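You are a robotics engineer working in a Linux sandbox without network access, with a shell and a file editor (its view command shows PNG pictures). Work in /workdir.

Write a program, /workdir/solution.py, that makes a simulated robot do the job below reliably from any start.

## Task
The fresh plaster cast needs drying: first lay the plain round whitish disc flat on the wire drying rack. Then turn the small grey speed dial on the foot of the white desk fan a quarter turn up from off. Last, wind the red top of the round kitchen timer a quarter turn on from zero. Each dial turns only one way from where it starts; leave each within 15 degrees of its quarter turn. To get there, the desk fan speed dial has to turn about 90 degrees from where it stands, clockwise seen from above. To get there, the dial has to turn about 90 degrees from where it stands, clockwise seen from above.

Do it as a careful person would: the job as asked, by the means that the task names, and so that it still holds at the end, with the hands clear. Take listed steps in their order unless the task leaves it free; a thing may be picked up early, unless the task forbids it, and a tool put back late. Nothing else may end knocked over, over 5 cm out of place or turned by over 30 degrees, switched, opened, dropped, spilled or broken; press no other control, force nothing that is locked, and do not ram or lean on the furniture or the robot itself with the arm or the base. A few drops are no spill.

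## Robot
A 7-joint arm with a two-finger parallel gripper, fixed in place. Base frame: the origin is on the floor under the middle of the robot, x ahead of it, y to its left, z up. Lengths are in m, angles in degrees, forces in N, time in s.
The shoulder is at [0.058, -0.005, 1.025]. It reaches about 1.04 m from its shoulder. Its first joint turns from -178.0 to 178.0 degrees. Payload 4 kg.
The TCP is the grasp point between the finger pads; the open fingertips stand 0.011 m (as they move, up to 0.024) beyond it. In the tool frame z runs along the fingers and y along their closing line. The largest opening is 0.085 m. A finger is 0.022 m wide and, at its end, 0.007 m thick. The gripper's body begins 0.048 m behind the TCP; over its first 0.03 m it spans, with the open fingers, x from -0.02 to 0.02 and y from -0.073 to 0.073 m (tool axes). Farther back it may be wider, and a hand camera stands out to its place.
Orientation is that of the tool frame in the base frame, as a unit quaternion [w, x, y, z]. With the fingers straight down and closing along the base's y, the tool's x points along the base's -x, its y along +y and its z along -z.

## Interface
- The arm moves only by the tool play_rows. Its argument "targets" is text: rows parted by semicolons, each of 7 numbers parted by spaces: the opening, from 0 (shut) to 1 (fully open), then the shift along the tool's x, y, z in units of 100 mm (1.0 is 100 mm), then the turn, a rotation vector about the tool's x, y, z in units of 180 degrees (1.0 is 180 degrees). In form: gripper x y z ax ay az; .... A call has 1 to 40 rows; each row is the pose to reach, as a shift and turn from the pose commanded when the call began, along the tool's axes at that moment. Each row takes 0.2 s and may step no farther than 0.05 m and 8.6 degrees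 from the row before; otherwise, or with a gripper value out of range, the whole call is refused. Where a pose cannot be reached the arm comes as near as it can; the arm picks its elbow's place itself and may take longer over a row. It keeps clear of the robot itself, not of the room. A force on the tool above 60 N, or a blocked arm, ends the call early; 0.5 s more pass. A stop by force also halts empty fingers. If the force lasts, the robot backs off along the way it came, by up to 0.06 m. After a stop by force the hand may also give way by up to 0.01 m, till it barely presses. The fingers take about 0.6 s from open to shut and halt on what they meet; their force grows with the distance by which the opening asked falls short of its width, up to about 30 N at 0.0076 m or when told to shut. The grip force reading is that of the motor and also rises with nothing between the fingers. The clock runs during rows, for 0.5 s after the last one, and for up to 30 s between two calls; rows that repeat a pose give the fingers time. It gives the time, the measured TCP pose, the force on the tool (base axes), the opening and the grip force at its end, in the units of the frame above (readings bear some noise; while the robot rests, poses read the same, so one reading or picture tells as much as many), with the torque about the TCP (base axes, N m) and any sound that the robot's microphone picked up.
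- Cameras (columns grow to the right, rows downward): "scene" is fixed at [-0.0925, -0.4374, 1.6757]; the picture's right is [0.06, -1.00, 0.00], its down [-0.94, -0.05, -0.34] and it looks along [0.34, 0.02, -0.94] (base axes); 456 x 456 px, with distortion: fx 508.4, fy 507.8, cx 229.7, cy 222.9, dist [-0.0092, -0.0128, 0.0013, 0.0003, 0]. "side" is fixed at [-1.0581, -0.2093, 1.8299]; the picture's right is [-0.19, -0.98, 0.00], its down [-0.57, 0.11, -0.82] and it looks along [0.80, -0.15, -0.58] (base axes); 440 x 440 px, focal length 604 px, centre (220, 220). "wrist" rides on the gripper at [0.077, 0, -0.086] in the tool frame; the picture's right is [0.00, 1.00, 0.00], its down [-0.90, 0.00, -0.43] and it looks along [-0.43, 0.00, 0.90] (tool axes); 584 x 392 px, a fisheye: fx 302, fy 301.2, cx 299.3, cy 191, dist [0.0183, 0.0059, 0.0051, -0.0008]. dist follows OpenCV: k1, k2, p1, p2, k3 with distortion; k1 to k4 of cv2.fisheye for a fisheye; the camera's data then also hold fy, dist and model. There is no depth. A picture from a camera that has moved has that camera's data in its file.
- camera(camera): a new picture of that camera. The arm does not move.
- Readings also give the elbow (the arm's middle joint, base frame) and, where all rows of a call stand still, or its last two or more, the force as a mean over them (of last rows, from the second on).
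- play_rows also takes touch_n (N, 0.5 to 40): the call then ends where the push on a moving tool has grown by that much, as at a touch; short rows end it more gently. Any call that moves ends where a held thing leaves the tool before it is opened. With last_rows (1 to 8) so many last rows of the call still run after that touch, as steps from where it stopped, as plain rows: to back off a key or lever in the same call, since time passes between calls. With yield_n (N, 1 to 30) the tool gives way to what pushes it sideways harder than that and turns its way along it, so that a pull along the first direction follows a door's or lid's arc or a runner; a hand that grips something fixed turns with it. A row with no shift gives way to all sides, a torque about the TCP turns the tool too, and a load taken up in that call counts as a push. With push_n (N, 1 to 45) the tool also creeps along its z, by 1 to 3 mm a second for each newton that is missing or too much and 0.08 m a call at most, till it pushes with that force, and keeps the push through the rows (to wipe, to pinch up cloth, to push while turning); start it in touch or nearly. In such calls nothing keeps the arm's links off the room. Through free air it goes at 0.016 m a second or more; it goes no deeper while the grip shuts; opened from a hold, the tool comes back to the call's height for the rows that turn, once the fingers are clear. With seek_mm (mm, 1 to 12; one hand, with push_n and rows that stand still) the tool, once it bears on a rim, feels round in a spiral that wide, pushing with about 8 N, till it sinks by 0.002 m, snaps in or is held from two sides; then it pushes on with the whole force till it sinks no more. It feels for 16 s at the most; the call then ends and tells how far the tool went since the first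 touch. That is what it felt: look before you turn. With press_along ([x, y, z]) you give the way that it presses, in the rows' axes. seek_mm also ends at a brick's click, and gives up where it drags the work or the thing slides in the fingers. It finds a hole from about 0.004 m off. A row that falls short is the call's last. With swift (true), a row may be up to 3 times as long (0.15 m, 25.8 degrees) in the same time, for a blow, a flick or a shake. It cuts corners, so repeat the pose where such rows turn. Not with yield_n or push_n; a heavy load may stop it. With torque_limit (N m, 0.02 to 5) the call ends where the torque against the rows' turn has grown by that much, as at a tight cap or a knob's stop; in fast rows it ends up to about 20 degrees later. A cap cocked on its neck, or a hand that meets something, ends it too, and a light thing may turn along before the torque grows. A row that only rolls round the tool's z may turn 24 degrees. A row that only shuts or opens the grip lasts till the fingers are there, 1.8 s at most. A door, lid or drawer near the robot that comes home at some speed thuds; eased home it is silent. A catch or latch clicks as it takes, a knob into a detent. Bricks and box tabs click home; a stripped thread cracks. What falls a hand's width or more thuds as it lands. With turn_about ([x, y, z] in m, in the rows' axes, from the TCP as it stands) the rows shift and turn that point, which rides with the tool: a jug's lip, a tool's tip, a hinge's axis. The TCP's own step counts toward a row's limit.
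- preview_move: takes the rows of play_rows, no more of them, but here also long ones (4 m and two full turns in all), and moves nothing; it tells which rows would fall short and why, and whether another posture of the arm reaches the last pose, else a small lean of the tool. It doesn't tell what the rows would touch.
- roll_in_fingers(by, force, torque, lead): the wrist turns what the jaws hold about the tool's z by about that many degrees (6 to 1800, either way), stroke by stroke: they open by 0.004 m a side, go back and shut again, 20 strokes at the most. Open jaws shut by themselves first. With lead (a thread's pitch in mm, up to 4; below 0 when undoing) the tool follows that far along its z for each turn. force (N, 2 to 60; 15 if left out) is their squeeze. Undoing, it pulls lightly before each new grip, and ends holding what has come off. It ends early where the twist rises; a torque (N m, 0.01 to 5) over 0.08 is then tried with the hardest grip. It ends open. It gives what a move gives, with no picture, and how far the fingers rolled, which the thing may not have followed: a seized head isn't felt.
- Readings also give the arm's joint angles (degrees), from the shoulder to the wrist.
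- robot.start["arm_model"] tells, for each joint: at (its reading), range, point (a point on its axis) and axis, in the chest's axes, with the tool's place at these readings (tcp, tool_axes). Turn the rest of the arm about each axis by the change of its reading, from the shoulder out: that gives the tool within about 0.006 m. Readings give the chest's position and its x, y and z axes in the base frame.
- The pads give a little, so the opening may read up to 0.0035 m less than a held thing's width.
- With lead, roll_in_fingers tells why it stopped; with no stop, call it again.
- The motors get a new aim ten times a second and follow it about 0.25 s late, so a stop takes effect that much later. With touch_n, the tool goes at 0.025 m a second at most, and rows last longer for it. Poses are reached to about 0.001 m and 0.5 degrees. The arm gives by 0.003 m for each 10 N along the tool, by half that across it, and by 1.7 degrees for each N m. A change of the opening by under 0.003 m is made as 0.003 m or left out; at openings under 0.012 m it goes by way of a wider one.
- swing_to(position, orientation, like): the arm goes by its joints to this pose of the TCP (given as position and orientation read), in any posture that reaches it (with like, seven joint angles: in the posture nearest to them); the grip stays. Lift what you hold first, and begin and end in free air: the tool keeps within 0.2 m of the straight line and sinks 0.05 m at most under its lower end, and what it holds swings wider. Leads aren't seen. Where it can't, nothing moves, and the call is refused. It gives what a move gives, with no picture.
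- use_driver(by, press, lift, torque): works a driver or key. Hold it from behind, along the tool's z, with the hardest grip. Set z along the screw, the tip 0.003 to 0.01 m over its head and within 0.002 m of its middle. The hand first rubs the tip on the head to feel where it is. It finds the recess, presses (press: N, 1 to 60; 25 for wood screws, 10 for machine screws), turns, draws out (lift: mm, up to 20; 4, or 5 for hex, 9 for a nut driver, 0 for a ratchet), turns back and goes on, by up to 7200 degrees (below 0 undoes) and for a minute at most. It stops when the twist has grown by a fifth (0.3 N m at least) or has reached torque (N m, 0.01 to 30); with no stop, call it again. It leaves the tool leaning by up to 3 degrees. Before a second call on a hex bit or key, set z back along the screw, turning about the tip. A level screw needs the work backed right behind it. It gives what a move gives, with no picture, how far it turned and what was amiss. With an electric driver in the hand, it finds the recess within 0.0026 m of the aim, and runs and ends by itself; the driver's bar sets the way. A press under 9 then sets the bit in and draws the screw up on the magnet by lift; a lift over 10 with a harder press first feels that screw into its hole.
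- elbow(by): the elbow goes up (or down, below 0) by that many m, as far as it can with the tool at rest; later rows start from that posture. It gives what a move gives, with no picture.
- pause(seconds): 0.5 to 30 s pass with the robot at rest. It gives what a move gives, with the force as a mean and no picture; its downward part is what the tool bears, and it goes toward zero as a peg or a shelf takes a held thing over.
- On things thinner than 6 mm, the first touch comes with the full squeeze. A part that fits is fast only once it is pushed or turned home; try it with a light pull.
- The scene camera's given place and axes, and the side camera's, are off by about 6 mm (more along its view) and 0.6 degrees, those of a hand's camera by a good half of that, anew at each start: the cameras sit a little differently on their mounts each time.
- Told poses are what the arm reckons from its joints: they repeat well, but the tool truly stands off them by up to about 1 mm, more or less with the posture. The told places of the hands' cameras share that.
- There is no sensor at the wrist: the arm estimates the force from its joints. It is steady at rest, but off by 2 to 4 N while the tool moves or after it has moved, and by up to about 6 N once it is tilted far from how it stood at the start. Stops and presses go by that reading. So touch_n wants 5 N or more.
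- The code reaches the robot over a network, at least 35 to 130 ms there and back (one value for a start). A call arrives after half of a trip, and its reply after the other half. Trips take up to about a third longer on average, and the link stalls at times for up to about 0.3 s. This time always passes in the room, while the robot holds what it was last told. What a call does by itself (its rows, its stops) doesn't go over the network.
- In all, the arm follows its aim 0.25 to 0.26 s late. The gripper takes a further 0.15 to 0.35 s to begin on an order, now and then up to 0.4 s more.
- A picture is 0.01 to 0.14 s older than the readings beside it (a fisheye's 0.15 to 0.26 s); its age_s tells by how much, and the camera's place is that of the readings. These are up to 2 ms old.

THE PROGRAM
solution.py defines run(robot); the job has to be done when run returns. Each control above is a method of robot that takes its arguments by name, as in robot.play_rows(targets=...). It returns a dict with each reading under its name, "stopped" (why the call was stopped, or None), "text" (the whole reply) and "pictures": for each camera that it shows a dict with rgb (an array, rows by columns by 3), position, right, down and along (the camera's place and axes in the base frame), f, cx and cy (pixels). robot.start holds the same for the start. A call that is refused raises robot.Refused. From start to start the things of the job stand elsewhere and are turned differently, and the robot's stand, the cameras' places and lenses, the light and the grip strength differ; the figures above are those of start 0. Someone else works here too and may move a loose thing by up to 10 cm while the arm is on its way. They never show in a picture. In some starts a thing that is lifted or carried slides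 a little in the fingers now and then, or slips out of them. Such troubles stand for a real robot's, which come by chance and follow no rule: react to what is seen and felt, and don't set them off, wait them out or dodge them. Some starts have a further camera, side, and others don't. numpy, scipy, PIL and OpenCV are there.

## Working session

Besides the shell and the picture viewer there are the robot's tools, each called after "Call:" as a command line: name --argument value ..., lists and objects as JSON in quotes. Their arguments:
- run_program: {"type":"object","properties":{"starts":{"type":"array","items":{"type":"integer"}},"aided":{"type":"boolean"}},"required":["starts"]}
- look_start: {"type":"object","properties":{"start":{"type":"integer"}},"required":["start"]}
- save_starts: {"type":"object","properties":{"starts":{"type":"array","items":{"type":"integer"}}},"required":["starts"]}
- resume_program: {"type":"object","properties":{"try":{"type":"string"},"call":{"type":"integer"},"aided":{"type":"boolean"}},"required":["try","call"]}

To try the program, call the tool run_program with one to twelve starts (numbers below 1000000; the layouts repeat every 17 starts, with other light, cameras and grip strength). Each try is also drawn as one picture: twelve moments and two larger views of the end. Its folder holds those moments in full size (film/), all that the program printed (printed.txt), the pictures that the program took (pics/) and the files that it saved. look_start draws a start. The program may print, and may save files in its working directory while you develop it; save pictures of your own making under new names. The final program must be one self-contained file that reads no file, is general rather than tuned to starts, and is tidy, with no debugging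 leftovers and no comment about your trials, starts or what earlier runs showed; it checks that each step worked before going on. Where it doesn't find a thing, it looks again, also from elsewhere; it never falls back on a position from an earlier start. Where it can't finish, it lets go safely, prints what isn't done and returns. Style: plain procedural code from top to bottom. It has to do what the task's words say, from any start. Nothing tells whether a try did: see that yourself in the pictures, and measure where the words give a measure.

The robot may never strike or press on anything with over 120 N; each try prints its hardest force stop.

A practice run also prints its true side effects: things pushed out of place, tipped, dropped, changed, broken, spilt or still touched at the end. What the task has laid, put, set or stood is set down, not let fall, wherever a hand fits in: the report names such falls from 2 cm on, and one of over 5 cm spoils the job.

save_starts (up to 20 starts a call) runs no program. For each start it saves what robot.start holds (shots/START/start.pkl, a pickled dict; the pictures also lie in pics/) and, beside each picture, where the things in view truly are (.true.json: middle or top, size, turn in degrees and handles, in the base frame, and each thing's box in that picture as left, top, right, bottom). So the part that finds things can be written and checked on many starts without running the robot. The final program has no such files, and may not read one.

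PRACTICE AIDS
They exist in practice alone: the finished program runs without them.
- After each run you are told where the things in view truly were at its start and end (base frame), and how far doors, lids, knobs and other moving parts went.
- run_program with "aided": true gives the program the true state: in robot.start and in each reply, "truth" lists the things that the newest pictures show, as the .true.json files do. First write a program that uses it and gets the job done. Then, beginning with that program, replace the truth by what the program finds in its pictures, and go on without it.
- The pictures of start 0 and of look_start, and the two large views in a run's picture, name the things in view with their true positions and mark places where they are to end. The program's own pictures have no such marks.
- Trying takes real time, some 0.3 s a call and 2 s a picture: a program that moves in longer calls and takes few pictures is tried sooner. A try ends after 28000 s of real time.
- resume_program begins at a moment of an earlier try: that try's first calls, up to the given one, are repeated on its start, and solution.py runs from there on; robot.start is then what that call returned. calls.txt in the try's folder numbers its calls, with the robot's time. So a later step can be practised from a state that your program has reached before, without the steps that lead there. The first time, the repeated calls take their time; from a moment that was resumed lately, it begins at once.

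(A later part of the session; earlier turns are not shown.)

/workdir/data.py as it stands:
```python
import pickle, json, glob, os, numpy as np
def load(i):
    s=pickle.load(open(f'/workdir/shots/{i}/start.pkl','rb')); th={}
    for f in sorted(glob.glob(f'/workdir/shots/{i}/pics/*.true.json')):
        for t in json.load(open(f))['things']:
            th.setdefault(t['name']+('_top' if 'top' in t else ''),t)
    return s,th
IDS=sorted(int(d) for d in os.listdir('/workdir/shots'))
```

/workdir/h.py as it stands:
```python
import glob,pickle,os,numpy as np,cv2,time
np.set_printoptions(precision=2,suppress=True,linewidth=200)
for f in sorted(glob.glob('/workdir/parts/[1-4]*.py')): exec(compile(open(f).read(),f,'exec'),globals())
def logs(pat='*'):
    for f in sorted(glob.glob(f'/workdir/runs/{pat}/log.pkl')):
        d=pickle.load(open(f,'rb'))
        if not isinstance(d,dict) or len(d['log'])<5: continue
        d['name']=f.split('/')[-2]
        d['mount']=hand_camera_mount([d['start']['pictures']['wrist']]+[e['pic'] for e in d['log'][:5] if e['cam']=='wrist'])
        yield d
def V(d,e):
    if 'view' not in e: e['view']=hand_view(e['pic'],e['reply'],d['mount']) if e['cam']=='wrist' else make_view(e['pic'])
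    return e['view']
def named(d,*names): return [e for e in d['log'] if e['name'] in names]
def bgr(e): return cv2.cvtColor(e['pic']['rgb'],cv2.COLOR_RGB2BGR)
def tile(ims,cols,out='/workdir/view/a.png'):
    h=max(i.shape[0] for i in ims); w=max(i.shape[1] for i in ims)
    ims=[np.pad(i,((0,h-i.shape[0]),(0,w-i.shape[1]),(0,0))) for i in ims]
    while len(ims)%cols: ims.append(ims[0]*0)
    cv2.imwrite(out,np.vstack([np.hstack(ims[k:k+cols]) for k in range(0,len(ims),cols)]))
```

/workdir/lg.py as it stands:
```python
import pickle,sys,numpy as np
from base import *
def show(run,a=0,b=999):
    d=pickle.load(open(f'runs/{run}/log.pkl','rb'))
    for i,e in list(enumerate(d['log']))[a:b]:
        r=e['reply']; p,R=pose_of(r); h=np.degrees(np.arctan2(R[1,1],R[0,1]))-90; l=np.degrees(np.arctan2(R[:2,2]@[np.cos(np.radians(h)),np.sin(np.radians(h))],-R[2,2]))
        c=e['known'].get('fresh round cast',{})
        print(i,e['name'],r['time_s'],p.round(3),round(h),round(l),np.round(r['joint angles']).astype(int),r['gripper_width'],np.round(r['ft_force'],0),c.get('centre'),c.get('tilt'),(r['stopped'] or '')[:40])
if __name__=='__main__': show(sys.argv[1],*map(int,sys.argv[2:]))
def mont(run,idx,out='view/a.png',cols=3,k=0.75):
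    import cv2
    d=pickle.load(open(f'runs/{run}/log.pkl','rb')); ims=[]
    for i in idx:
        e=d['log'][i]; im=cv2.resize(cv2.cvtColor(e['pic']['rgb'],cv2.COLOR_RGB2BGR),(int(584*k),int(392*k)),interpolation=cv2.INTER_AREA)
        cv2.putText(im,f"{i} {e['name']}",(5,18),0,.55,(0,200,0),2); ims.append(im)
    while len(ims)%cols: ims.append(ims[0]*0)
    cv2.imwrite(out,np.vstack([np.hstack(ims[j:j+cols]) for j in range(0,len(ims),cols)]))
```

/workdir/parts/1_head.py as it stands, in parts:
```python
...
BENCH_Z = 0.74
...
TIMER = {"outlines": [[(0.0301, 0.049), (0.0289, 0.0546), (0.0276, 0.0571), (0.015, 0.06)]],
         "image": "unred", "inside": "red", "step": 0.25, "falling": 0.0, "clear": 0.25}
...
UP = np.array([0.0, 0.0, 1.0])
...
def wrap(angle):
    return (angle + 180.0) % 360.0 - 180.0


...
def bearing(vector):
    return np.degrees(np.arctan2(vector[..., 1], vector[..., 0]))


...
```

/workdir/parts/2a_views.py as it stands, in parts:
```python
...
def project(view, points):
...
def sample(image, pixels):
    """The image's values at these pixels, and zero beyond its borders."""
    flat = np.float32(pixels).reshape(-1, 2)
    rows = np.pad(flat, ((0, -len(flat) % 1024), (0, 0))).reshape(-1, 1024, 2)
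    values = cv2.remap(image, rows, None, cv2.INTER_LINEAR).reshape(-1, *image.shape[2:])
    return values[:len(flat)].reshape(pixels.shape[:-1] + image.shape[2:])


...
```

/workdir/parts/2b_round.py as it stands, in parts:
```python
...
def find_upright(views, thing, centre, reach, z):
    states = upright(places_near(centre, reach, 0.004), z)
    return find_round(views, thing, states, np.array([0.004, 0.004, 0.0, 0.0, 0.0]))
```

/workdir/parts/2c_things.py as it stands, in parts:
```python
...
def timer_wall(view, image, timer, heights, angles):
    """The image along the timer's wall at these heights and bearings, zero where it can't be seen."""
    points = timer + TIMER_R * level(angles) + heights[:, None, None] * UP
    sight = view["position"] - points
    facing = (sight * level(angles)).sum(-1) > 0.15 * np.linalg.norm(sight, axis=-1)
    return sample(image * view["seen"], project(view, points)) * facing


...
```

Call:
run_program --starts '[9,6]' --aided true

```text
start 9: the program ran to its end; ended at 177 s after 126 calls; force stops 0; side effects: alginate jar was pushed out of place; picture: runs/013_start9/film.png
truly, at the start (base frame, m): fresh round cast middle [0.205, -0.755, 0.748], turned 91.0 degrees; drying rack top [0.095, -0.485, 0.771], turned 0.0 degrees; desk fan speed dial middle [0.243, -0.535, 0.781], turned to 0.0 degrees (shut 0.0, open 120.0); dial middle [-0.014, -0.68, 0.788], turned to 0.0 degrees (shut 0.0, open 355.0); desk fan vanes middle [0.258, -0.535, 1.006], turned to -0.0 degrees (shut 0.0, open 360.0); desk fan head middle [0.33, -0.535, 1.006], turned to 0.0 degrees (shut 0.0, open 25.0); drying rack middle [0.095, -0.484, 0.756], turned 0.0 degrees; alginate jar lid middle [-0.1, -0.455, 0.842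], turned 0.0 degrees; desk fan middle [0.305, -0.535, 0.876], turned 0.0 degrees; alginate jar middle [-0.1, -0.455, 0.792], turned 0.0 degrees; powder spoon middle [-0.065, -0.575, 0.749], turned 4.0 degrees; plaster jar lid middle [-0.215, -0.455, 0.842], turned 0.0 degrees; kitchen timer middle [-0.014, -0.68, 0.757], turned 0.0 degrees; square mould middle [0.055, -0.71, 0.755], turned 8.0 degrees; desk fan plug middle [0.476, -0.65, 0.9], turned -90.0 degrees; mixing stick middle [-0.206, -0.562, 0.811], turned 0.0 degrees
truly, at the end (base frame, m): fresh round cast middle [0.098, -0.463, 0.779], turned 133.0 degrees; drying rack top [0.095, -0.485, 0.771], turned 0.0 degrees; desk fan speed dial middle [0.243, -0.535, 0.781], turned to 90.2 degrees (shut 0.0, open 120.0); dial middle [-0.013, -0.68, 0.788], turned to 87.5 degrees (shut 0.0, open 355.0); desk fan vanes middle [0.258, -0.535, 1.006], turned to 23310.4 degrees (shut 0.0, open 360.0); drying rack middle [0.095, -0.484, 0.756], turned 0.0 degrees; desk fan head middle [0.33, -0.535, 1.006], turned to 0.2 degrees (shut 0.0, open 25.0); powder spoon middle [-0.065, -0.575, 0.749], turned 4.0 degrees; alginate jar lid middle [-0.167, -0.433, 0.842], turned 20.0 degrees; desk fan middle [0.305, -0.535, 0.876], turned 0.0 degrees; alginate jar middle [-0.167, -0.433, 0.792], turned 20.0 degrees; kitchen timer middle [-0.013, -0.68, 0.757], turned -4.0 degrees; square mould middle [0.055, -0.71, 0.755], turned 8.0 degrees; mixing stick middle [-0.206, -0.562, 0.811], turned 0.0 degrees; mixing stick middle [-0.206, -0.585, 0.811], turned 0.0 degrees; mixing stick middle [-0.206, -0.608, 0.811], turned 0.0 degrees
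truly, parts that move: desk fan speed dial turns from 0 (shut) to 120 (open) degrees: 0 at the start, 0 to 90.2 on the way, 90.2 at the end; dial turns from 0 (shut) to 355 (open) degrees: 0 at the start, 0 to 90.9 on the way, 87.5 at the end; desk fan vanes turns from 0 (shut) to 360 (open) degrees: -0 at the start, -0 to 23310.4 on the way, 23310.4 at the end; desk fan head turns from 0 (shut) to 25 (open) degrees: 0 at the start, 0 to 0.2 on the way, 0.2 at the end; vibrator plate slides from 0 (shut) to 3 (open) mm: -0 at the start, -0 to -0 on the way, -0 at the end; kitchen scale tare button slides from 0 (shut) to 2 (open) mm: -0 at the start, -0 to -0 on the way, -0 at the end

start 6: the program ran to its end; ended at 177 s after 122 calls; force stops 0; side effects: none; picture: runs/013_start6/film.png
truly, at the start (base frame, m): fresh round cast middle [0.679, -0.374, 0.748], turned -87.0 degrees; drying rack top [0.375, -0.311, 0.771], turned 45.0 degrees; desk fan speed dial middle [0.515, -0.242, 0.781], turned to 0.0 degrees (shut 0.0, open 120.0); dial middle [0.436, -0.526, 0.788], turned to 0.0 degrees (shut 0.0, open 355.0); desk fan vanes middle [0.525, -0.231, 1.006], turned to -0.0 degrees (shut 0.0, open 360.0); desk fan head middle [0.576, -0.181, 1.006], turned to 0.0 degrees (shut 0.0, open 25.0); desk fan middle [0.559, -0.198, 0.876], turned 45.0 degrees; drying rack middle [0.374, -0.311, 0.756], turned 45.0 degrees; alginate jar lid middle [0.216, -0.428, 0.842], turned 45.0 degrees; desk fan plug middle [0.761, -0.158, 0.9], turned -45.0 degrees
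truly, at the end (base frame, m): fresh round cast middle [0.361, -0.293, 0.779], turned -85.0 degrees; drying rack top [0.374, -0.311, 0.771], turned 45.0 degrees; desk fan speed dial middle [0.515, -0.242, 0.781], turned to 90.6 degrees (shut 0.0, open 120.0); dial middle [0.435, -0.524, 0.788], turned to 91.7 degrees (shut 0.0, open 355.0); desk fan vanes middle [0.526, -0.231, 1.006], turned to 23613.0 degrees (shut 0.0, open 360.0); drying rack middle [0.374, -0.31, 0.756], turned 45.0 degrees; desk fan head middle [0.576, -0.181, 1.006], turned to 0.2 degrees (shut 0.0, open 25.0); alginate jar lid middle [0.189, -0.424, 0.842], turned 68.0 degrees; powder spoon middle [0.325, -0.488, 0.749], turned 49.0 degrees; alginate jar middle [0.189, -0.424, 0.792], turned 68.0 degrees; desk fan middle [0.559, -0.198, 0.876], turned 45.0 degrees; kitchen timer middle [0.435, -0.524, 0.757], turned 45.0 degrees; square mould middle [0.505, -0.499, 0.755], turned 53.0 degrees; plaster jar lid middle [0.134, -0.509, 0.842], turned 45.0 degrees; mixing stick middle [0.216, -0.579, 0.811], turned 45.0 degrees; mixing stick middle [0.232, -0.595, 0.811], turned 45.0 degrees
truly, parts that move: desk fan speed dial turns from 0 (shut) to 120 (open) degrees: 0 at the start, 0 to 90.7 on the way, 90.6 at the end; dial turns from 0 (shut) to 355 (open) degrees: 0 at the start, 0 to 92.4 on the way, 91.7 at the end; desk fan vanes turns from 0 (shut) to 360 (open) degrees: -0 at the start, -0 to 23613 on the way, 23613 at the end; desk fan head turns from 0 (shut) to 25 (open) degrees: 0 at the start, 0 to 0.2 on the way, 0.2 at the end; vibrator plate slides from 0 (shut) to 3 (open) mm: -0 at the start, -0 to -0 on the way, -0 at the end; kitchen scale tare button slides from 0 (shut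) to 2 (open) mm: -0 at the start, -0 to -0 on the way, -0 at the end
```

```bash
cd /workdir && cat runs/013_start9/ev.txt | sed -n 25,200p | cut -c1-130; python - <<'E'
import pickle,numpy as np
for r in('013_start9','013_start6'):
    d=pickle.load(open(f'runs/{r}/log.pkl','rb')); last=None
    for i,e in enumerate(d['log']):
        j=e['known'].get('alginate jar',{}).get('centre')
        if j!=last: print(r,i,e['name'],j); last=j
E
```

```text
  9  46.4 find_round CAST 1 0.693 err [-6.3  8.8  7.5] tilt 18/0 (0.1s)
  9  46.4 best_route [  0.098  -0.466   0.802 -12.     57.733] (0.2s)
 10  51.8 find_round CAST 1 0.679 err [-3.4 -3.  -5.2] tilt 7/16 (0.1s)
 10  51.8 best_route [  0.09   -0.461   0.814 -12.     51.108] (0.2s)
 10  56.4 STOP stopped in row 10: the force on the tool changed by as much as was ask [0.1, 1.0, -0.5]
 10  57.6 set_opening 0.085 (3.2s)
 10  58.7 best_route [  0.015  -0.445   0.928 -12.226  30.   ] (0.3s)
 11  61.4 best_route [ 0.038 -0.519  0.928 47.774 30.   ] (0.3s)
 12  65.2 best_route [  0.088  -0.457   0.946 122.774   2.   ] (0.3s)
 13  69.7 find_round TIMER 3 0.599 err [-0.  -0.2]  (0.3s)
 13  69.7 find_rack [ 0.095 -0.485  0.74 ] 0.000 0.354 (1.3s)
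 13  69.7 find_round CAST 3 0.247 err [-248.8   21.2  -31. ] tilt 0/0 (0.4s)
 13  69.7 find_round CAST 3 0.398 err [-0.6 -0.5  0. ] tilt 0/0 (0.4s)
 13  69.7 find_round CAST 3 0.379 err [-0.2  0.  -2.9] tilt 8/0 (0.3s)
 13  69.7 lies_on_rack True (0.0s)
 13  69.7 best_route [ 0.199 -0.538  0.887  2.774 38.   ] (0.1s)
 14  81.0 find_round KNOB 1 0.359 err [-0.6 -0.3]  (0.0s)
 14  81.0 pointer_bearing 0.000 0.376 0.000 (0.0s)
 14  82.3 set_opening 0.051 (0.9s)
 14  82.3 best_route [ 0.232 -0.534  0.794 -7.226 47.   ] (0.2s)
 14  94.0 set_opening 0.028 (1.4s)
 14  98.1 set_opening 0.050 (1.3s)
 14 101.4 set_opening 0.028 (0.8s)
 14 104.7 set_opening 0.050 (1.3s)
 14 108.6 set_opening 0.028 (1.5s)
 14 111.9 set_opening 0.050 (1.3s)
 14 116.1 set_opening 0.085 (0.9s)
 14 116.1 best_route [ 0.199 -0.541  0.887  7.774 38.   ] (0.1s)
 15 122.6 find_round KNOB 1 0.322 err [-0.1 -0.4]  (0.0s)
 15 122.6 pointer_bearing -86.000 0.252 90.200 (0.0s)
 15 122.6 best_route [ -0.076  -0.633   1.012 -37.226  16.   ] (0.2s)
 16 130.7 best_route [ -0.004  -0.603   0.928 -97.226  30.   ] (0.2s)
 17 135.1 best_route [-0.01  -0.677  0.946 37.774  2.   ] (0.1s)
 18 142.5 find_round TIMER 3 0.614 err [-0.6 -0.3]  (0.3s)
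 18 142.5 best_route [ -0.015  -0.68    0.798 -64.226   0.   ] (1.1s)
 19 149.5 find_round TIMER 1 0.606 err [-0.4 -0.3]  (0.1s)
 20 152.8 find_round TIMER 1 0.615 err [-0.3 -0.4]  (0.1s)
 21 156.2 find_round TIMER 1 0.613 err [-0.3 -0.2]  (0.0s)
 21 156.2 close_in there (13.0s)
 21 158.1 set_opening 0.061 (1.3s)
 21 161.1 force [-1.  5. 11.]
 21 161.8 force [-1.  6. 14.]
 21 162.5 force [-0.  6. 16.]
 21 162.5 press_down 0.012 [-0.5, 6.4, 16.2] (5.3s)
 21 163.6 force [-1.  6. 16.]
 22 168.4 force [-2.  3. 13.]
 22 169.4 force [-2.  3. 13.]
 23 169.4 scale_turn 71.000 0.211 90.900 -1.000 (0.0s)
 23 171.4 set_opening 0.085 (0.9s)
 23 172.1 set_opening 0.085 (0.8s)
 23 173.3 best_route [  0.096  -0.461   0.984 -64.226   2.   ] (0.1s)
013_start9 0 find_fan [-0.1, -0.455, 0.792]
013_start9 10 see_held_cast [-0.12, -0.439, 0.792]
013_start9 11 survey [-0.167, -0.433, 0.792]
013_start6 1 find_fan [0.216, -0.428, 0.792]
013_start6 10 see_held_cast [0.189, -0.424, 0.792]
```

View /workdir/runs/013_start9/film.png

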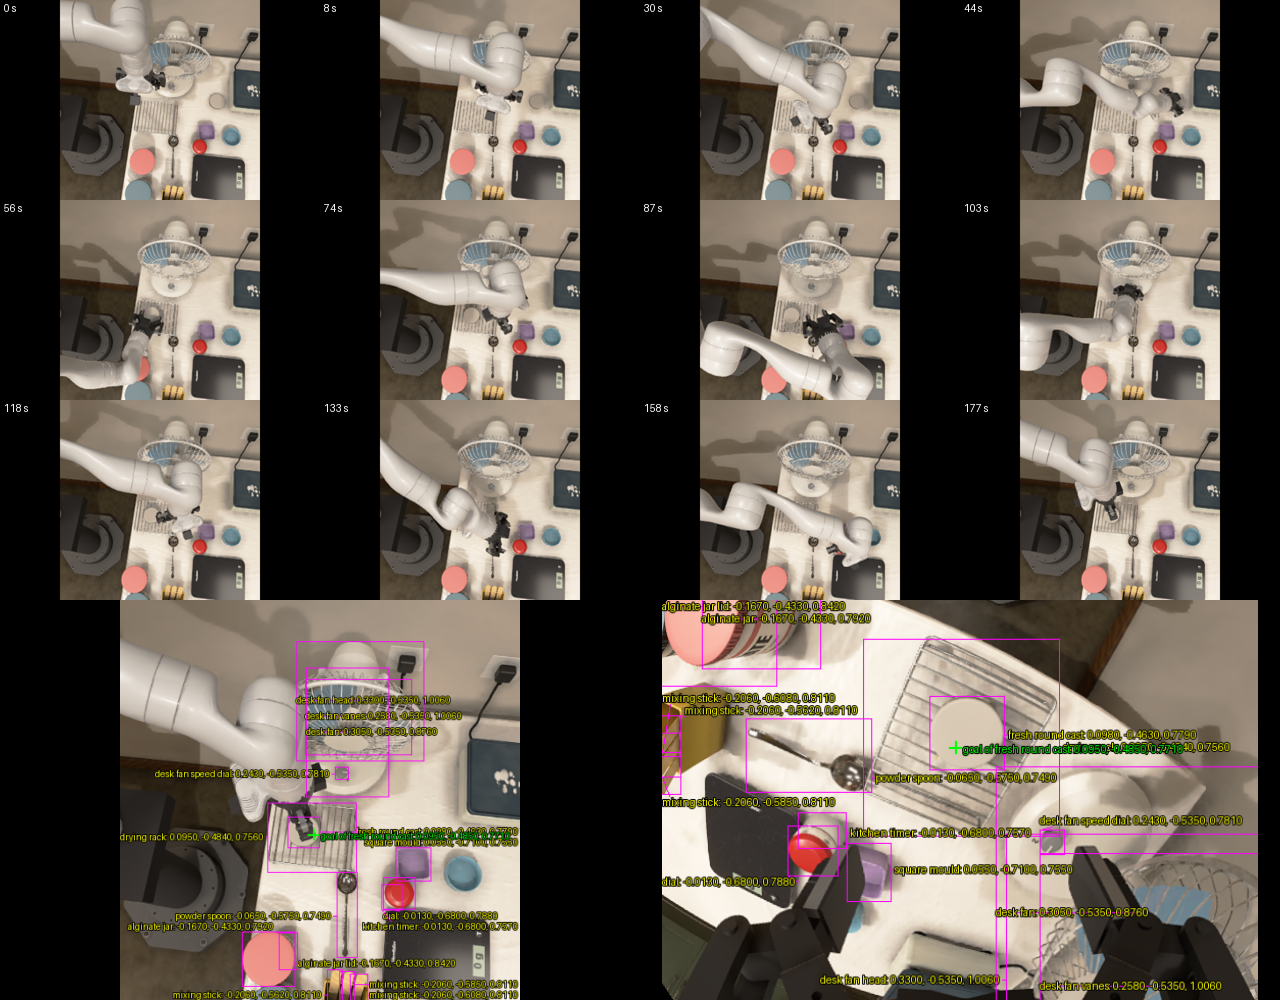

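```bash
cd /workdir && sed -n 10,25p runs/013_start9/ev.txt | cut -c1-130; echo; sed -n 10,100p runs/013_start6/ev.txt | cut -c1-130;  python - <<'E'
from h import *
ims=[]
for d in logs('013*'):
    for e in named(d,'see_held_cast'):
        ims.append(bgr(e))
tile(ims,2)
E
```

```text
  2   9.3 best_route [  0.087  -0.691   0.986 -27.     30.   ] (0.2s)
  3  15.8 best_route [  0.137  -0.716   0.928 -27.     30.   ] (0.2s)
  4  18.3 best_route [  0.133  -0.639   0.986 -57.     30.   ] (0.2s)
  5  24.7 find_round TIMER 3 0.228 err [-1.2 -1.4]  (0.3s)
  5  24.7 find_rack [ 0.098 -0.501  0.74 ] 1.500 0.089 (1.3s)
  5  24.7 find_round CAST 3 0.537 err [-1.   0.1  0. ] tilt 0/0 (0.4s)
  5  24.7 find_round CAST 3 0.321 err [-30.1  14.4  31. ] tilt 0/0 (0.4s)
  5  24.7 find_round CAST 3 0.555 err [-1.2  0.2  0. ] tilt 2/0 (0.3s)
  5  24.7 lies_on_rack False (0.0s)
  5  24.7 best_route [  0.2    -0.749   0.762 -57.     40.   ] (0.4s)
  6  34.8 find_round CAST 1 0.591 err [-0.8 -0.   0. ] tilt 0/0 (0.1s)
  7  38.9 find_round CAST 1 0.588 err [-0.5 -0.2  0. ] tilt 0/0 (0.1s)
  8  42.2 find_round CAST 1 0.499 err [-5.  -3.4  0. ] tilt 0/0 (0.0s)
  8  42.2 close_in there (15.6s)
  8  44.0 set_opening 0.070 (1.6s)
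  9  46.4 find_round CAST 1 0.693 err [-6.3  8.8  7.5] tilt 18/0 (0.1s)

  2   9.5 best_route [ 0.561 -0.434  0.986 27.    30.   ] (0.2s)
  3  15.8 best_route [ 0.622 -0.426  0.928 42.    30.   ] (0.2s)
  4  18.5 best_route [ 0.549 -0.401  0.986 12.    30.   ] (0.2s)
  5  25.4 find_round TIMER 3 0.000 err [-55.9 152.1]  (0.3s)
  5  25.4 find_rack [ 0.462 -0.213  0.74 ] 133.500 0.057 (1.4s)
  5  25.4 find_round CAST 3 0.500 err [1.1 0.4 0. ] tilt 0/0 (0.4s)
  5  25.4 find_round CAST 3 0.283 err [-27. -13.  31.] tilt 0/0 (0.4s)
  5  25.4 find_round CAST 3 0.535 err [ 1.   0.2 -0. ] tilt 3/0 (0.2s)
  5  25.4 lies_on_rack False (0.0s)
  5  25.4 best_route [ 0.674 -0.375  0.762 12.    40.   ] (0.4s)
  6  35.5 find_round CAST 1 0.472 err [ 0.4 -0.2  0. ] tilt 0/0 (0.1s)
  7  39.4 find_round CAST 1 0.586 err [ 1.1 -0.2  0. ] tilt 0/0 (0.1s)
  8  42.7 find_round CAST 1 0.548 err [ 0.5 -0.3  0. ] tilt 0/0 (0.0s)
  8  42.7 close_in there (13.7s)
  8  44.4 set_opening 0.070 (2.0s)
  9  47.0 find_round CAST 1 0.556 err [-1.5 -4.7  7.2] tilt 18/0 (0.1s)
  9  47.0 best_route [ 0.355 -0.293  0.8   12.    57.957] (0.2s)
 10  52.6 find_round CAST 1 0.698 err [-1.2 -3.1 -2.9] tilt 5/11 (0.1s)
 10  52.6 best_route [ 0.353 -0.295  0.813 12.    53.073] (0.2s)
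 10  57.0 STOP stopped in row 10: the force on the tool changed by as much as was ask [1.3, -1.8, 1.9]
 10  58.3 set_opening 0.085 (0.9s)
 10  59.4 best_route [ 0.277 -0.312  0.928 12.064 30.   ] (0.3s)
 11  62.2 best_route [ 0.349 -0.373  0.928 87.064 30.   ] (0.3s)
 12  66.3 best_route [  0.348  -0.294   0.946 162.064   2.   ] (0.3s)
 13  70.7 find_round TIMER 3 0.552 err [ 0.4 -0.4]  (0.3s)
 13  70.7 find_rack [ 0.374 -0.31   0.74 ] 45.000 0.339 (1.2s)
 13  70.7 find_round CAST 3 0.323 err [-144.2 -122.3  -31. ] tilt 0/0 (0.4s)
 13  70.7 find_round CAST 3 0.411 err [ 0.6 -0.6  0. ] tilt 0/0 (0.4s)
 13  70.7 find_round CAST 3 0.420 err [ 0.2 -0.4 -2. ] tilt 7/0 (0.3s)
 13  70.7 lies_on_rack True (0.0s)
 13  70.7 best_route [ 0.482 -0.271  0.887 42.064 38.   ] (0.1s)
 14  82.0 find_round KNOB 1 0.343 err [0.4 0.3]  (0.0s)
 14  82.0 pointer_bearing 44.000 0.398 0.000 (0.0s)
 14  83.4 set_opening 0.050 (0.8s)
 14  83.4 best_route [ 0.507 -0.249  0.794 42.064 47.   ] (0.2s)
 14  94.2 set_opening 0.028 (1.5s)
 14  97.3 set_opening 0.050 (1.2s)
 14 101.3 set_opening 0.028 (2.3s)
 14 105.1 set_opening 0.050 (1.4s)
 14 108.7 set_opening 0.028 (2.0s)
 14 112.2 set_opening 0.050 (1.1s)
 14 116.4 set_opening 0.085 (0.8s)
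 14 116.4 best_route [ 0.483 -0.271  0.887 42.064 38.   ] (0.1s)
 15 123.4 find_round KNOB 1 0.369 err [0.4 0.3]  (0.0s)
 15 123.4 pointer_bearing -40.000 0.260 90.600 (0.0s)
 15 123.4 best_route [ 0.44  -0.523  0.946 42.064  2.   ] (0.2s)
 16 128.7 best_route [  0.371  -0.484   0.928 -32.936  30.   ] (0.3s)
 17 133.1 best_route [  0.432  -0.53    0.946 222.064   2.   ] (0.3s)
 18 146.1 find_round TIMER 3 0.607 err [ 0.1 -0.1]  (0.3s)
 18 146.1 best_route [  0.436  -0.526   0.798 160.064   0.   ] (1.5s)
 19 151.1 find_round TIMER 1 0.443 err [0.3 0.7]  (0.0s)
 20 154.4 find_round TIMER 1 0.491 err [0.3 1.1]  (0.1s)
 21 157.6 find_round TIMER 1 0.462 err [0.4 0.8]  (0.0s)
 21 157.6 close_in there (10.7s)
 21 159.4 set_opening 0.061 (1.5s)
 21 162.3 force [-1.  2. 13.]
 21 163.1 force [-2.  3. 16.]
 21 163.1 press_down 0.010 [-2.0, 2.7, 15.5] (3.1s)
 21 164.1 force [-2.  2. 15.]
 22 168.9 force [ 1. -2. 13.]
 22 169.9 force [ 1. -2. 13.]
 23 169.9 scale_turn 93.500 0.076 91.200 44.000 (0.0s)
 23 171.9 set_opening 0.085 (1.1s)
 23 172.6 set_opening 0.085 (0.7s)
 23 173.8 best_route [  0.364  -0.295   0.984 160.064   2.   ] (0.1s)
```

View /workdir/view/a.png

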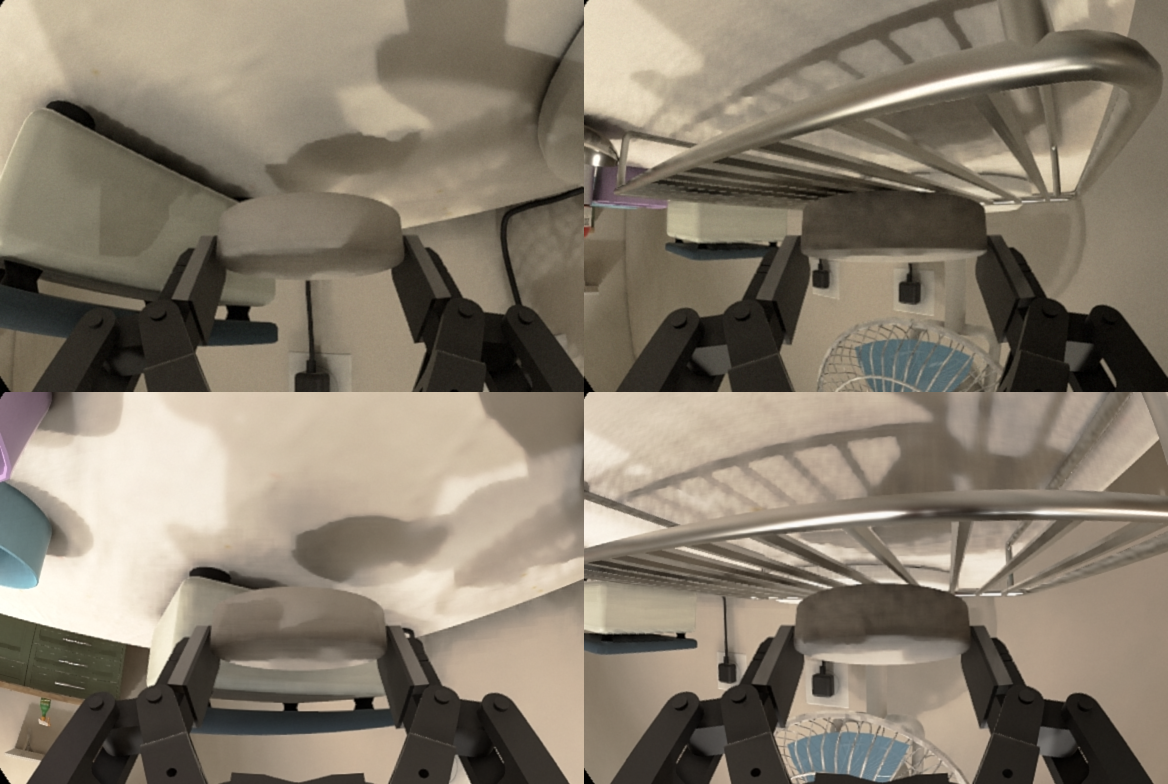

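```bash
cd /workdir && tail -22 runs/013_start9/calls.txt | cut -c1-200; python lg.py 013_start9 19 25; python lg.py 013_start6 19 25;  python - <<'E'
from h import *
ims=[]
for d in logs('013*'):
    for e in named(d,'wind_stroke'):
        ims.append(bgr(e))
tile(ims,2)
E
```

```text
105 155.1 s play_rows
106 156.2 s pause
107 156.2 s camera
108 158.1 s play_rows
109 158.8 s play_rows
110 159.6 s play_rows
111 160.3 s play_rows
112 161.1 s play_rows
113 161.8 s play_rows
114 162.5 s play_rows
115 163.6 s pause
116 163.6 s camera
117 168.4 s play_rows
118 169.4 s pause
119 169.5 s camera
120 170.2 s play_rows
121 171.4 s play_rows
122 172.1 s play_rows
123 173.3 s play_rows
124 175.5 s play_rows
125 176.6 s pause
126 176.6 s camera
19 close_in 149.5 [-0.013 -0.68   0.869] 28 0 [-96  62   1  36  -1  81 -55] 0.0853 [-1.  1. -0.] [0.098, -0.463, 0.779] 0 
20 close_in 152.8 [-0.013 -0.68   0.835] 28 0 [-96  63  -1  40   1  77 -56] 0.0853 [-1.  1.  0.] [0.098, -0.463, 0.779] 0 
21 close_in 156.2 [-0.013 -0.68   0.799] 28 0 [-96  65   0  42   0  72 -56] 0.0853 [-1.  1.  0.] [0.098, -0.463, 0.779] 0 
22 wind_stroke 163.6 [-0.013 -0.681  0.799] 28 0 [-96  66   0  41   0  73 -56] 0.0615 [-1.  6. 16.] [0.098, -0.463, 0.779] 0 
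23 wind_stroke 169.4 [-0.014 -0.683  0.799] -64 0 [ -91   66   16   42  -15   73 -141] 0.0615 [-2.  3. 13.] [0.098, -0.463, 0.779] 0 
24 run 176.6 [ 0.097 -0.46   0.985] -64 2 [ -73   23   19   91   -9   66 -150] 0.0853 [-1.  0.  0.] [0.098, -0.463, 0.779] 0 
19 close_in 151.1 [ 0.436 -0.526  0.867] -108 0 [-68  60 -40  50  35  78 110] 0.0851 [ 0. -1.  1.] [0.361, -0.293, 0.779] 0 
20 close_in 154.4 [ 0.436 -0.525  0.832] -108 0 [-69  62 -39  53  35  74 109] 0.0851 [ 1. -0.  2.] [0.361, -0.293, 0.779] 0 
21 close_in 157.6 [ 0.436 -0.524  0.797] -108 0 [-69  65 -38  55  36  70 108] 0.0851 [ 1. -3.  2.] [0.361, -0.293, 0.779] 0 
22 wind_stroke 164.1 [ 0.437 -0.524  0.797] -108 0 [-68  65 -38  55  36  70 108] 0.0612 [-2.  2. 15.] [0.361, -0.293, 0.779] 0 
23 wind_stroke 169.9 [ 0.438 -0.527  0.797] -200 -1 [-62  61 -19  55  18  66  25] 0.0612 [ 1. -2. 13.] [0.361, -0.293, 0.779] 0 
24 run 177.2 [ 0.364 -0.295  0.984] -200 2 [-62  23 -26  93  11  69  13] 0.0851 [ 3. -1.  2.] [0.361, -0.293, 0.779] 0 
```

View /workdir/view/a.png

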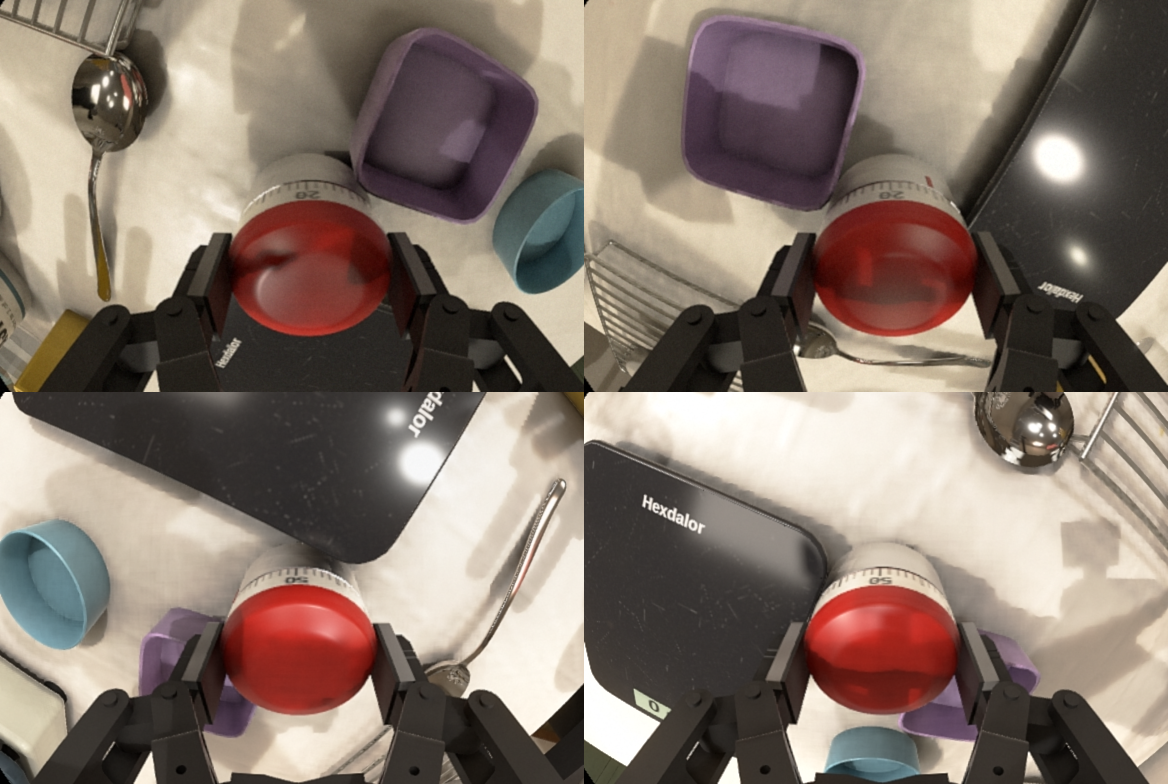

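```bash
cd /workdir && cat > t_mark.py <<'E'
from h import *
import sys
from data import load
print([ (i,load(i)[1].get('kitchen timer',{}).get('yaw'),load(i)[1].get('desk fan',{}).get('yaw')) for i in range(17,34)])
def ridge_of(view,timer):
    angles = np.arange(-180.0, 180.0)
    left, middle, right = (timer_wall(view, 1 - view["unred"], timer, np.arange(0.025, 0.032, 0.001), angles + side)
                           for side in (-9.0, 0.0, 9.0))
    ridge = ((middle - np.maximum(left, right)) * (np.minimum(left, right) > 0.7)).mean(0)
    return angles[ridge.argmax()], ridge.max()
for d in logs(sys.argv[1]):
    for i,e in enumerate(d['log']):
        t=e['known'].get('kitchen timer')
        if not t or e['cam']!='wrist': continue
        v=V(d,e); c=np.r_[t['centre'][:2],BENCH_Z]
        if sample(v['seen'],project(v,(c+0.03*UP)[None]))[0]<1: continue
        s=v['position']-c
        if np.linalg.norm(s)>0.33: continue
        st,sc=find_upright([v],TIMER,c,0.01,BENCH_Z)
        if sc<.25: continue
        a,r=ridge_of(v,st[:3])
        print(d['name'],i,e['name'],'dist %.2f slant %2.0f from %4.0f | mark %4.0f ridge %.3f'%(np.linalg.norm(s),np.degrees(np.arctan2(np.hypot(*s[:2]),s[2])),wrap(bearing(s)-t['yaw']-180),wrap(a-t['yaw']-180),r))
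E
python t_mark.py '01*' | sort -k10,10n -t' ' | head -150
```

```text
013_start9 17 survey dist 0.29 slant 40 from  -98 | mark  -49 ridge 0.006
011_start0 26 tdone dist 0.16 slant 30 from  -86 | mark  -71 ridge 0.004
011_start0 27 topen dist 0.16 slant 31 from  -85 | mark -109 ridge 0.002
011_start0 28 tafter dist 0.23 slant 21 from  -85 | mark  -60 ridge 0.003
011_start4 26 tdone dist 0.16 slant 29 from  -79 | mark  -97 ridge 0.004
011_start4 27 topen dist 0.16 slant 29 from  -78 | mark  -77 ridge 0.003
011_start4 28 tafter dist 0.23 slant 19 from  -78 | mark  -98 ridge 0.006
013_start6 17 survey dist 0.28 slant 40 from  -77 | mark  -26 ridge 0.012
013_start9 23 wind_stroke dist 0.16 slant 28 from  -63 | mark  -38 ridge 0.007
011_start9 51 tdone dist 0.16 slant 29 from  -61 | mark  -94 ridge 0.008
011_start9 52 topen dist 0.16 slant 29 from  -61 | mark  -29 ridge 0.009
011_start9 53 tafter dist 0.23 slant 19 from  -61 | mark   11 ridge 0.000
011_start7 15 knobview dist 0.25 slant 46 from  -48 | mark  -42 ridge 0.004
011_start7 21 knobview2 dist 0.25 slant 46 from  -48 | mark  -46 ridge 0.004
011_start7 29 tdone dist 0.16 slant 35 from  -44 | mark  -41 ridge 0.002
011_start7 30 topen dist 0.16 slant 35 from  -43 | mark  -10 ridge 0.002
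011_start7 31 tafter dist 0.23 slant 26 from  -43 | mark   -3 ridge 0.004
011_start0 25 thalf dist 0.16 slant 30 from  -42 | mark  -13 ridge 0.021
011_start4 25 thalf dist 0.16 slant 29 from  -33 | mark  -10 ridge 0.025
011_start9 50 thalf dist 0.16 slant 29 from  -18 | mark  -23 ridge 0.016
011_start0 20 thover dist 0.23 slant 20 from    1 | mark   14 ridge 0.018
011_start0 21 tmid dist 0.19 slant 25 from    1 | mark   20 ridge 0.011
011_start0 22 taround dist 0.16 slant 30 from    1 | mark   -4 ridge 0.008
011_start0 23 tshut dist 0.16 slant 30 from    2 | mark  -22 ridge 0.009
011_start0 24 tpress dist 0.16 slant 30 from    2 | mark   16 ridge 0.008
011_start12 23 knobview dist 0.27 slant 53 from   99 | mark   90 ridge 0.557
011_start12 29 knobview2 dist 0.27 slant 53 from   99 | mark   89 ridge 0.540
011_start4 20 thover dist 0.23 slant 19 from   10 | mark   11 ridge 0.018
011_start4 21 tmid dist 0.19 slant 23 from   11 | mark   -8 ridge 0.007
011_start4 22 taround dist 0.16 slant 29 from   11 | mark   24 ridge 0.013
011_start4 23 tshut dist 0.16 slant 29 from   11 | mark    1 ridge 0.010
011_start4 24 tpress dist 0.16 slant 28 from   11 | mark   -3 ridge 0.008
011_start7 10 around dist 0.09 slant 32 from    8 | mark  -13 ridge 0.008
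011_start7 11 shut dist 0.09 slant 32 from    8 | mark  -12 ridge 0.007
011_start7 12 lifted dist 0.13 slant 22 from    8 | mark    9 ridge 0.000
011_start7 23 thover dist 0.23 slant 26 from   40 | mark   30 ridge 0.003
011_start7 24 tmid dist 0.19 slant 30 from   40 | mark   56 ridge 0.004
011_start7 25 taround dist 0.16 slant 35 from   40 | mark   42 ridge 0.002
011_start7 26 tshut dist 0.16 slant 34 from   40 | mark   87 ridge 0.019
011_start7 27 tpress dist 0.16 slant 35 from   40 | mark   86 ridge 0.036
011_start7 28 thalf dist 0.16 slant 35 from   -2 | mark   41 ridge 0.003
011_start7 5 hover dist 0.21 slant 25 from    3 | mark  -25 ridge 0.002
011_start7 6 mid dist 0.17 slant 33 from    3 | mark  -20 ridge 0.002
011_start7 7 hover dist 0.19 slant 20 from   13 | mark   10 ridge 0.002
011_start7 8 hover dist 0.17 slant 22 from   35 | mark   23 ridge 0.002
011_start7 9 mid dist 0.12 slant 26 from   20 | mark    4 ridge 0.000
011_start9 45 thover dist 0.23 slant 19 from   20 | mark   15 ridge 0.029
011_start9 46 tmid dist 0.19 slant 24 from   20 | mark   16 ridge 0.007
011_start9 47 taround dist 0.16 slant 29 from   20 | mark   17 ridge 0.022
011_start9 48 tshut dist 0.16 slant 29 from   20 | mark   19 ridge 0.018
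011_start9 49 tpress dist 0.16 slant 29 from   20 | mark   17 ridge 0.015
013_start6 16 survey dist 0.29 slant 14 from    1 | mark   -4 ridge 0.010
013_start6 19 close_in dist 0.22 slant 20 from -150 | mark -147 ridge 0.013
013_start6 20 close_in dist 0.19 slant 24 from -150 | mark -170 ridge 0.009
013_start6 21 close_in dist 0.15 slant 29 from -150 | mark -140 ridge 0.008
013_start6 22 wind_stroke dist 0.15 slant 29 from -150 | mark -171 ridge 0.009
013_start9 18 survey dist 0.30 slant 14 from   38 | mark    0 ridge 0.000
013_start9 19 close_in dist 0.23 slant 20 from   28 | mark   16 ridge 0.009
013_start9 20 close_in dist 0.19 slant 23 from   28 | mark   17 ridge 0.013
013_start9 21 close_in dist 0.16 slant 28 from   28 | mark   17 ridge 0.013
013_start9 22 wind_stroke dist 0.16 slant 28 from   28 | mark   18 ridge 0.021
[(17, 0.0, 0.0), (18, None, None), (19, None, None), (20, None, 45.0), (21, None, None), (22, None, 0.0), (23, None, 45.0), (24, None, 0.0), (25, None, None), (26, None, None), (27, 0.0, None), (28, 0.0, 0.0), (29, None, None), (30, None, 0.0), (31, None, None), (32, None, None), (33, None, 0.0)]
011_start12 5 hover dist 0.30 slant 51 from  102 | mark   89 ridge 0.390
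011_start12 7 hover dist 0.27 slant 50 from  103 | mark   89 ridge 0.487
011_start12 12 lifted dist 0.22 slant 54 from  106 | mark  105 ridge 0.008
011_start12 9 mid dist 0.22 slant 57 from  106 | mark   90 ridge 0.839
011_start12 8 hover dist 0.26 slant 48 from  107 | mark   89 ridge 0.527
013_start6 23 wind_stroke dist 0.15 slant 29 from  120 | mark   89 ridge 0.335
013_start6 18 survey dist 0.29 slant 14 from  179 | mark -180 ridge 0.010
```

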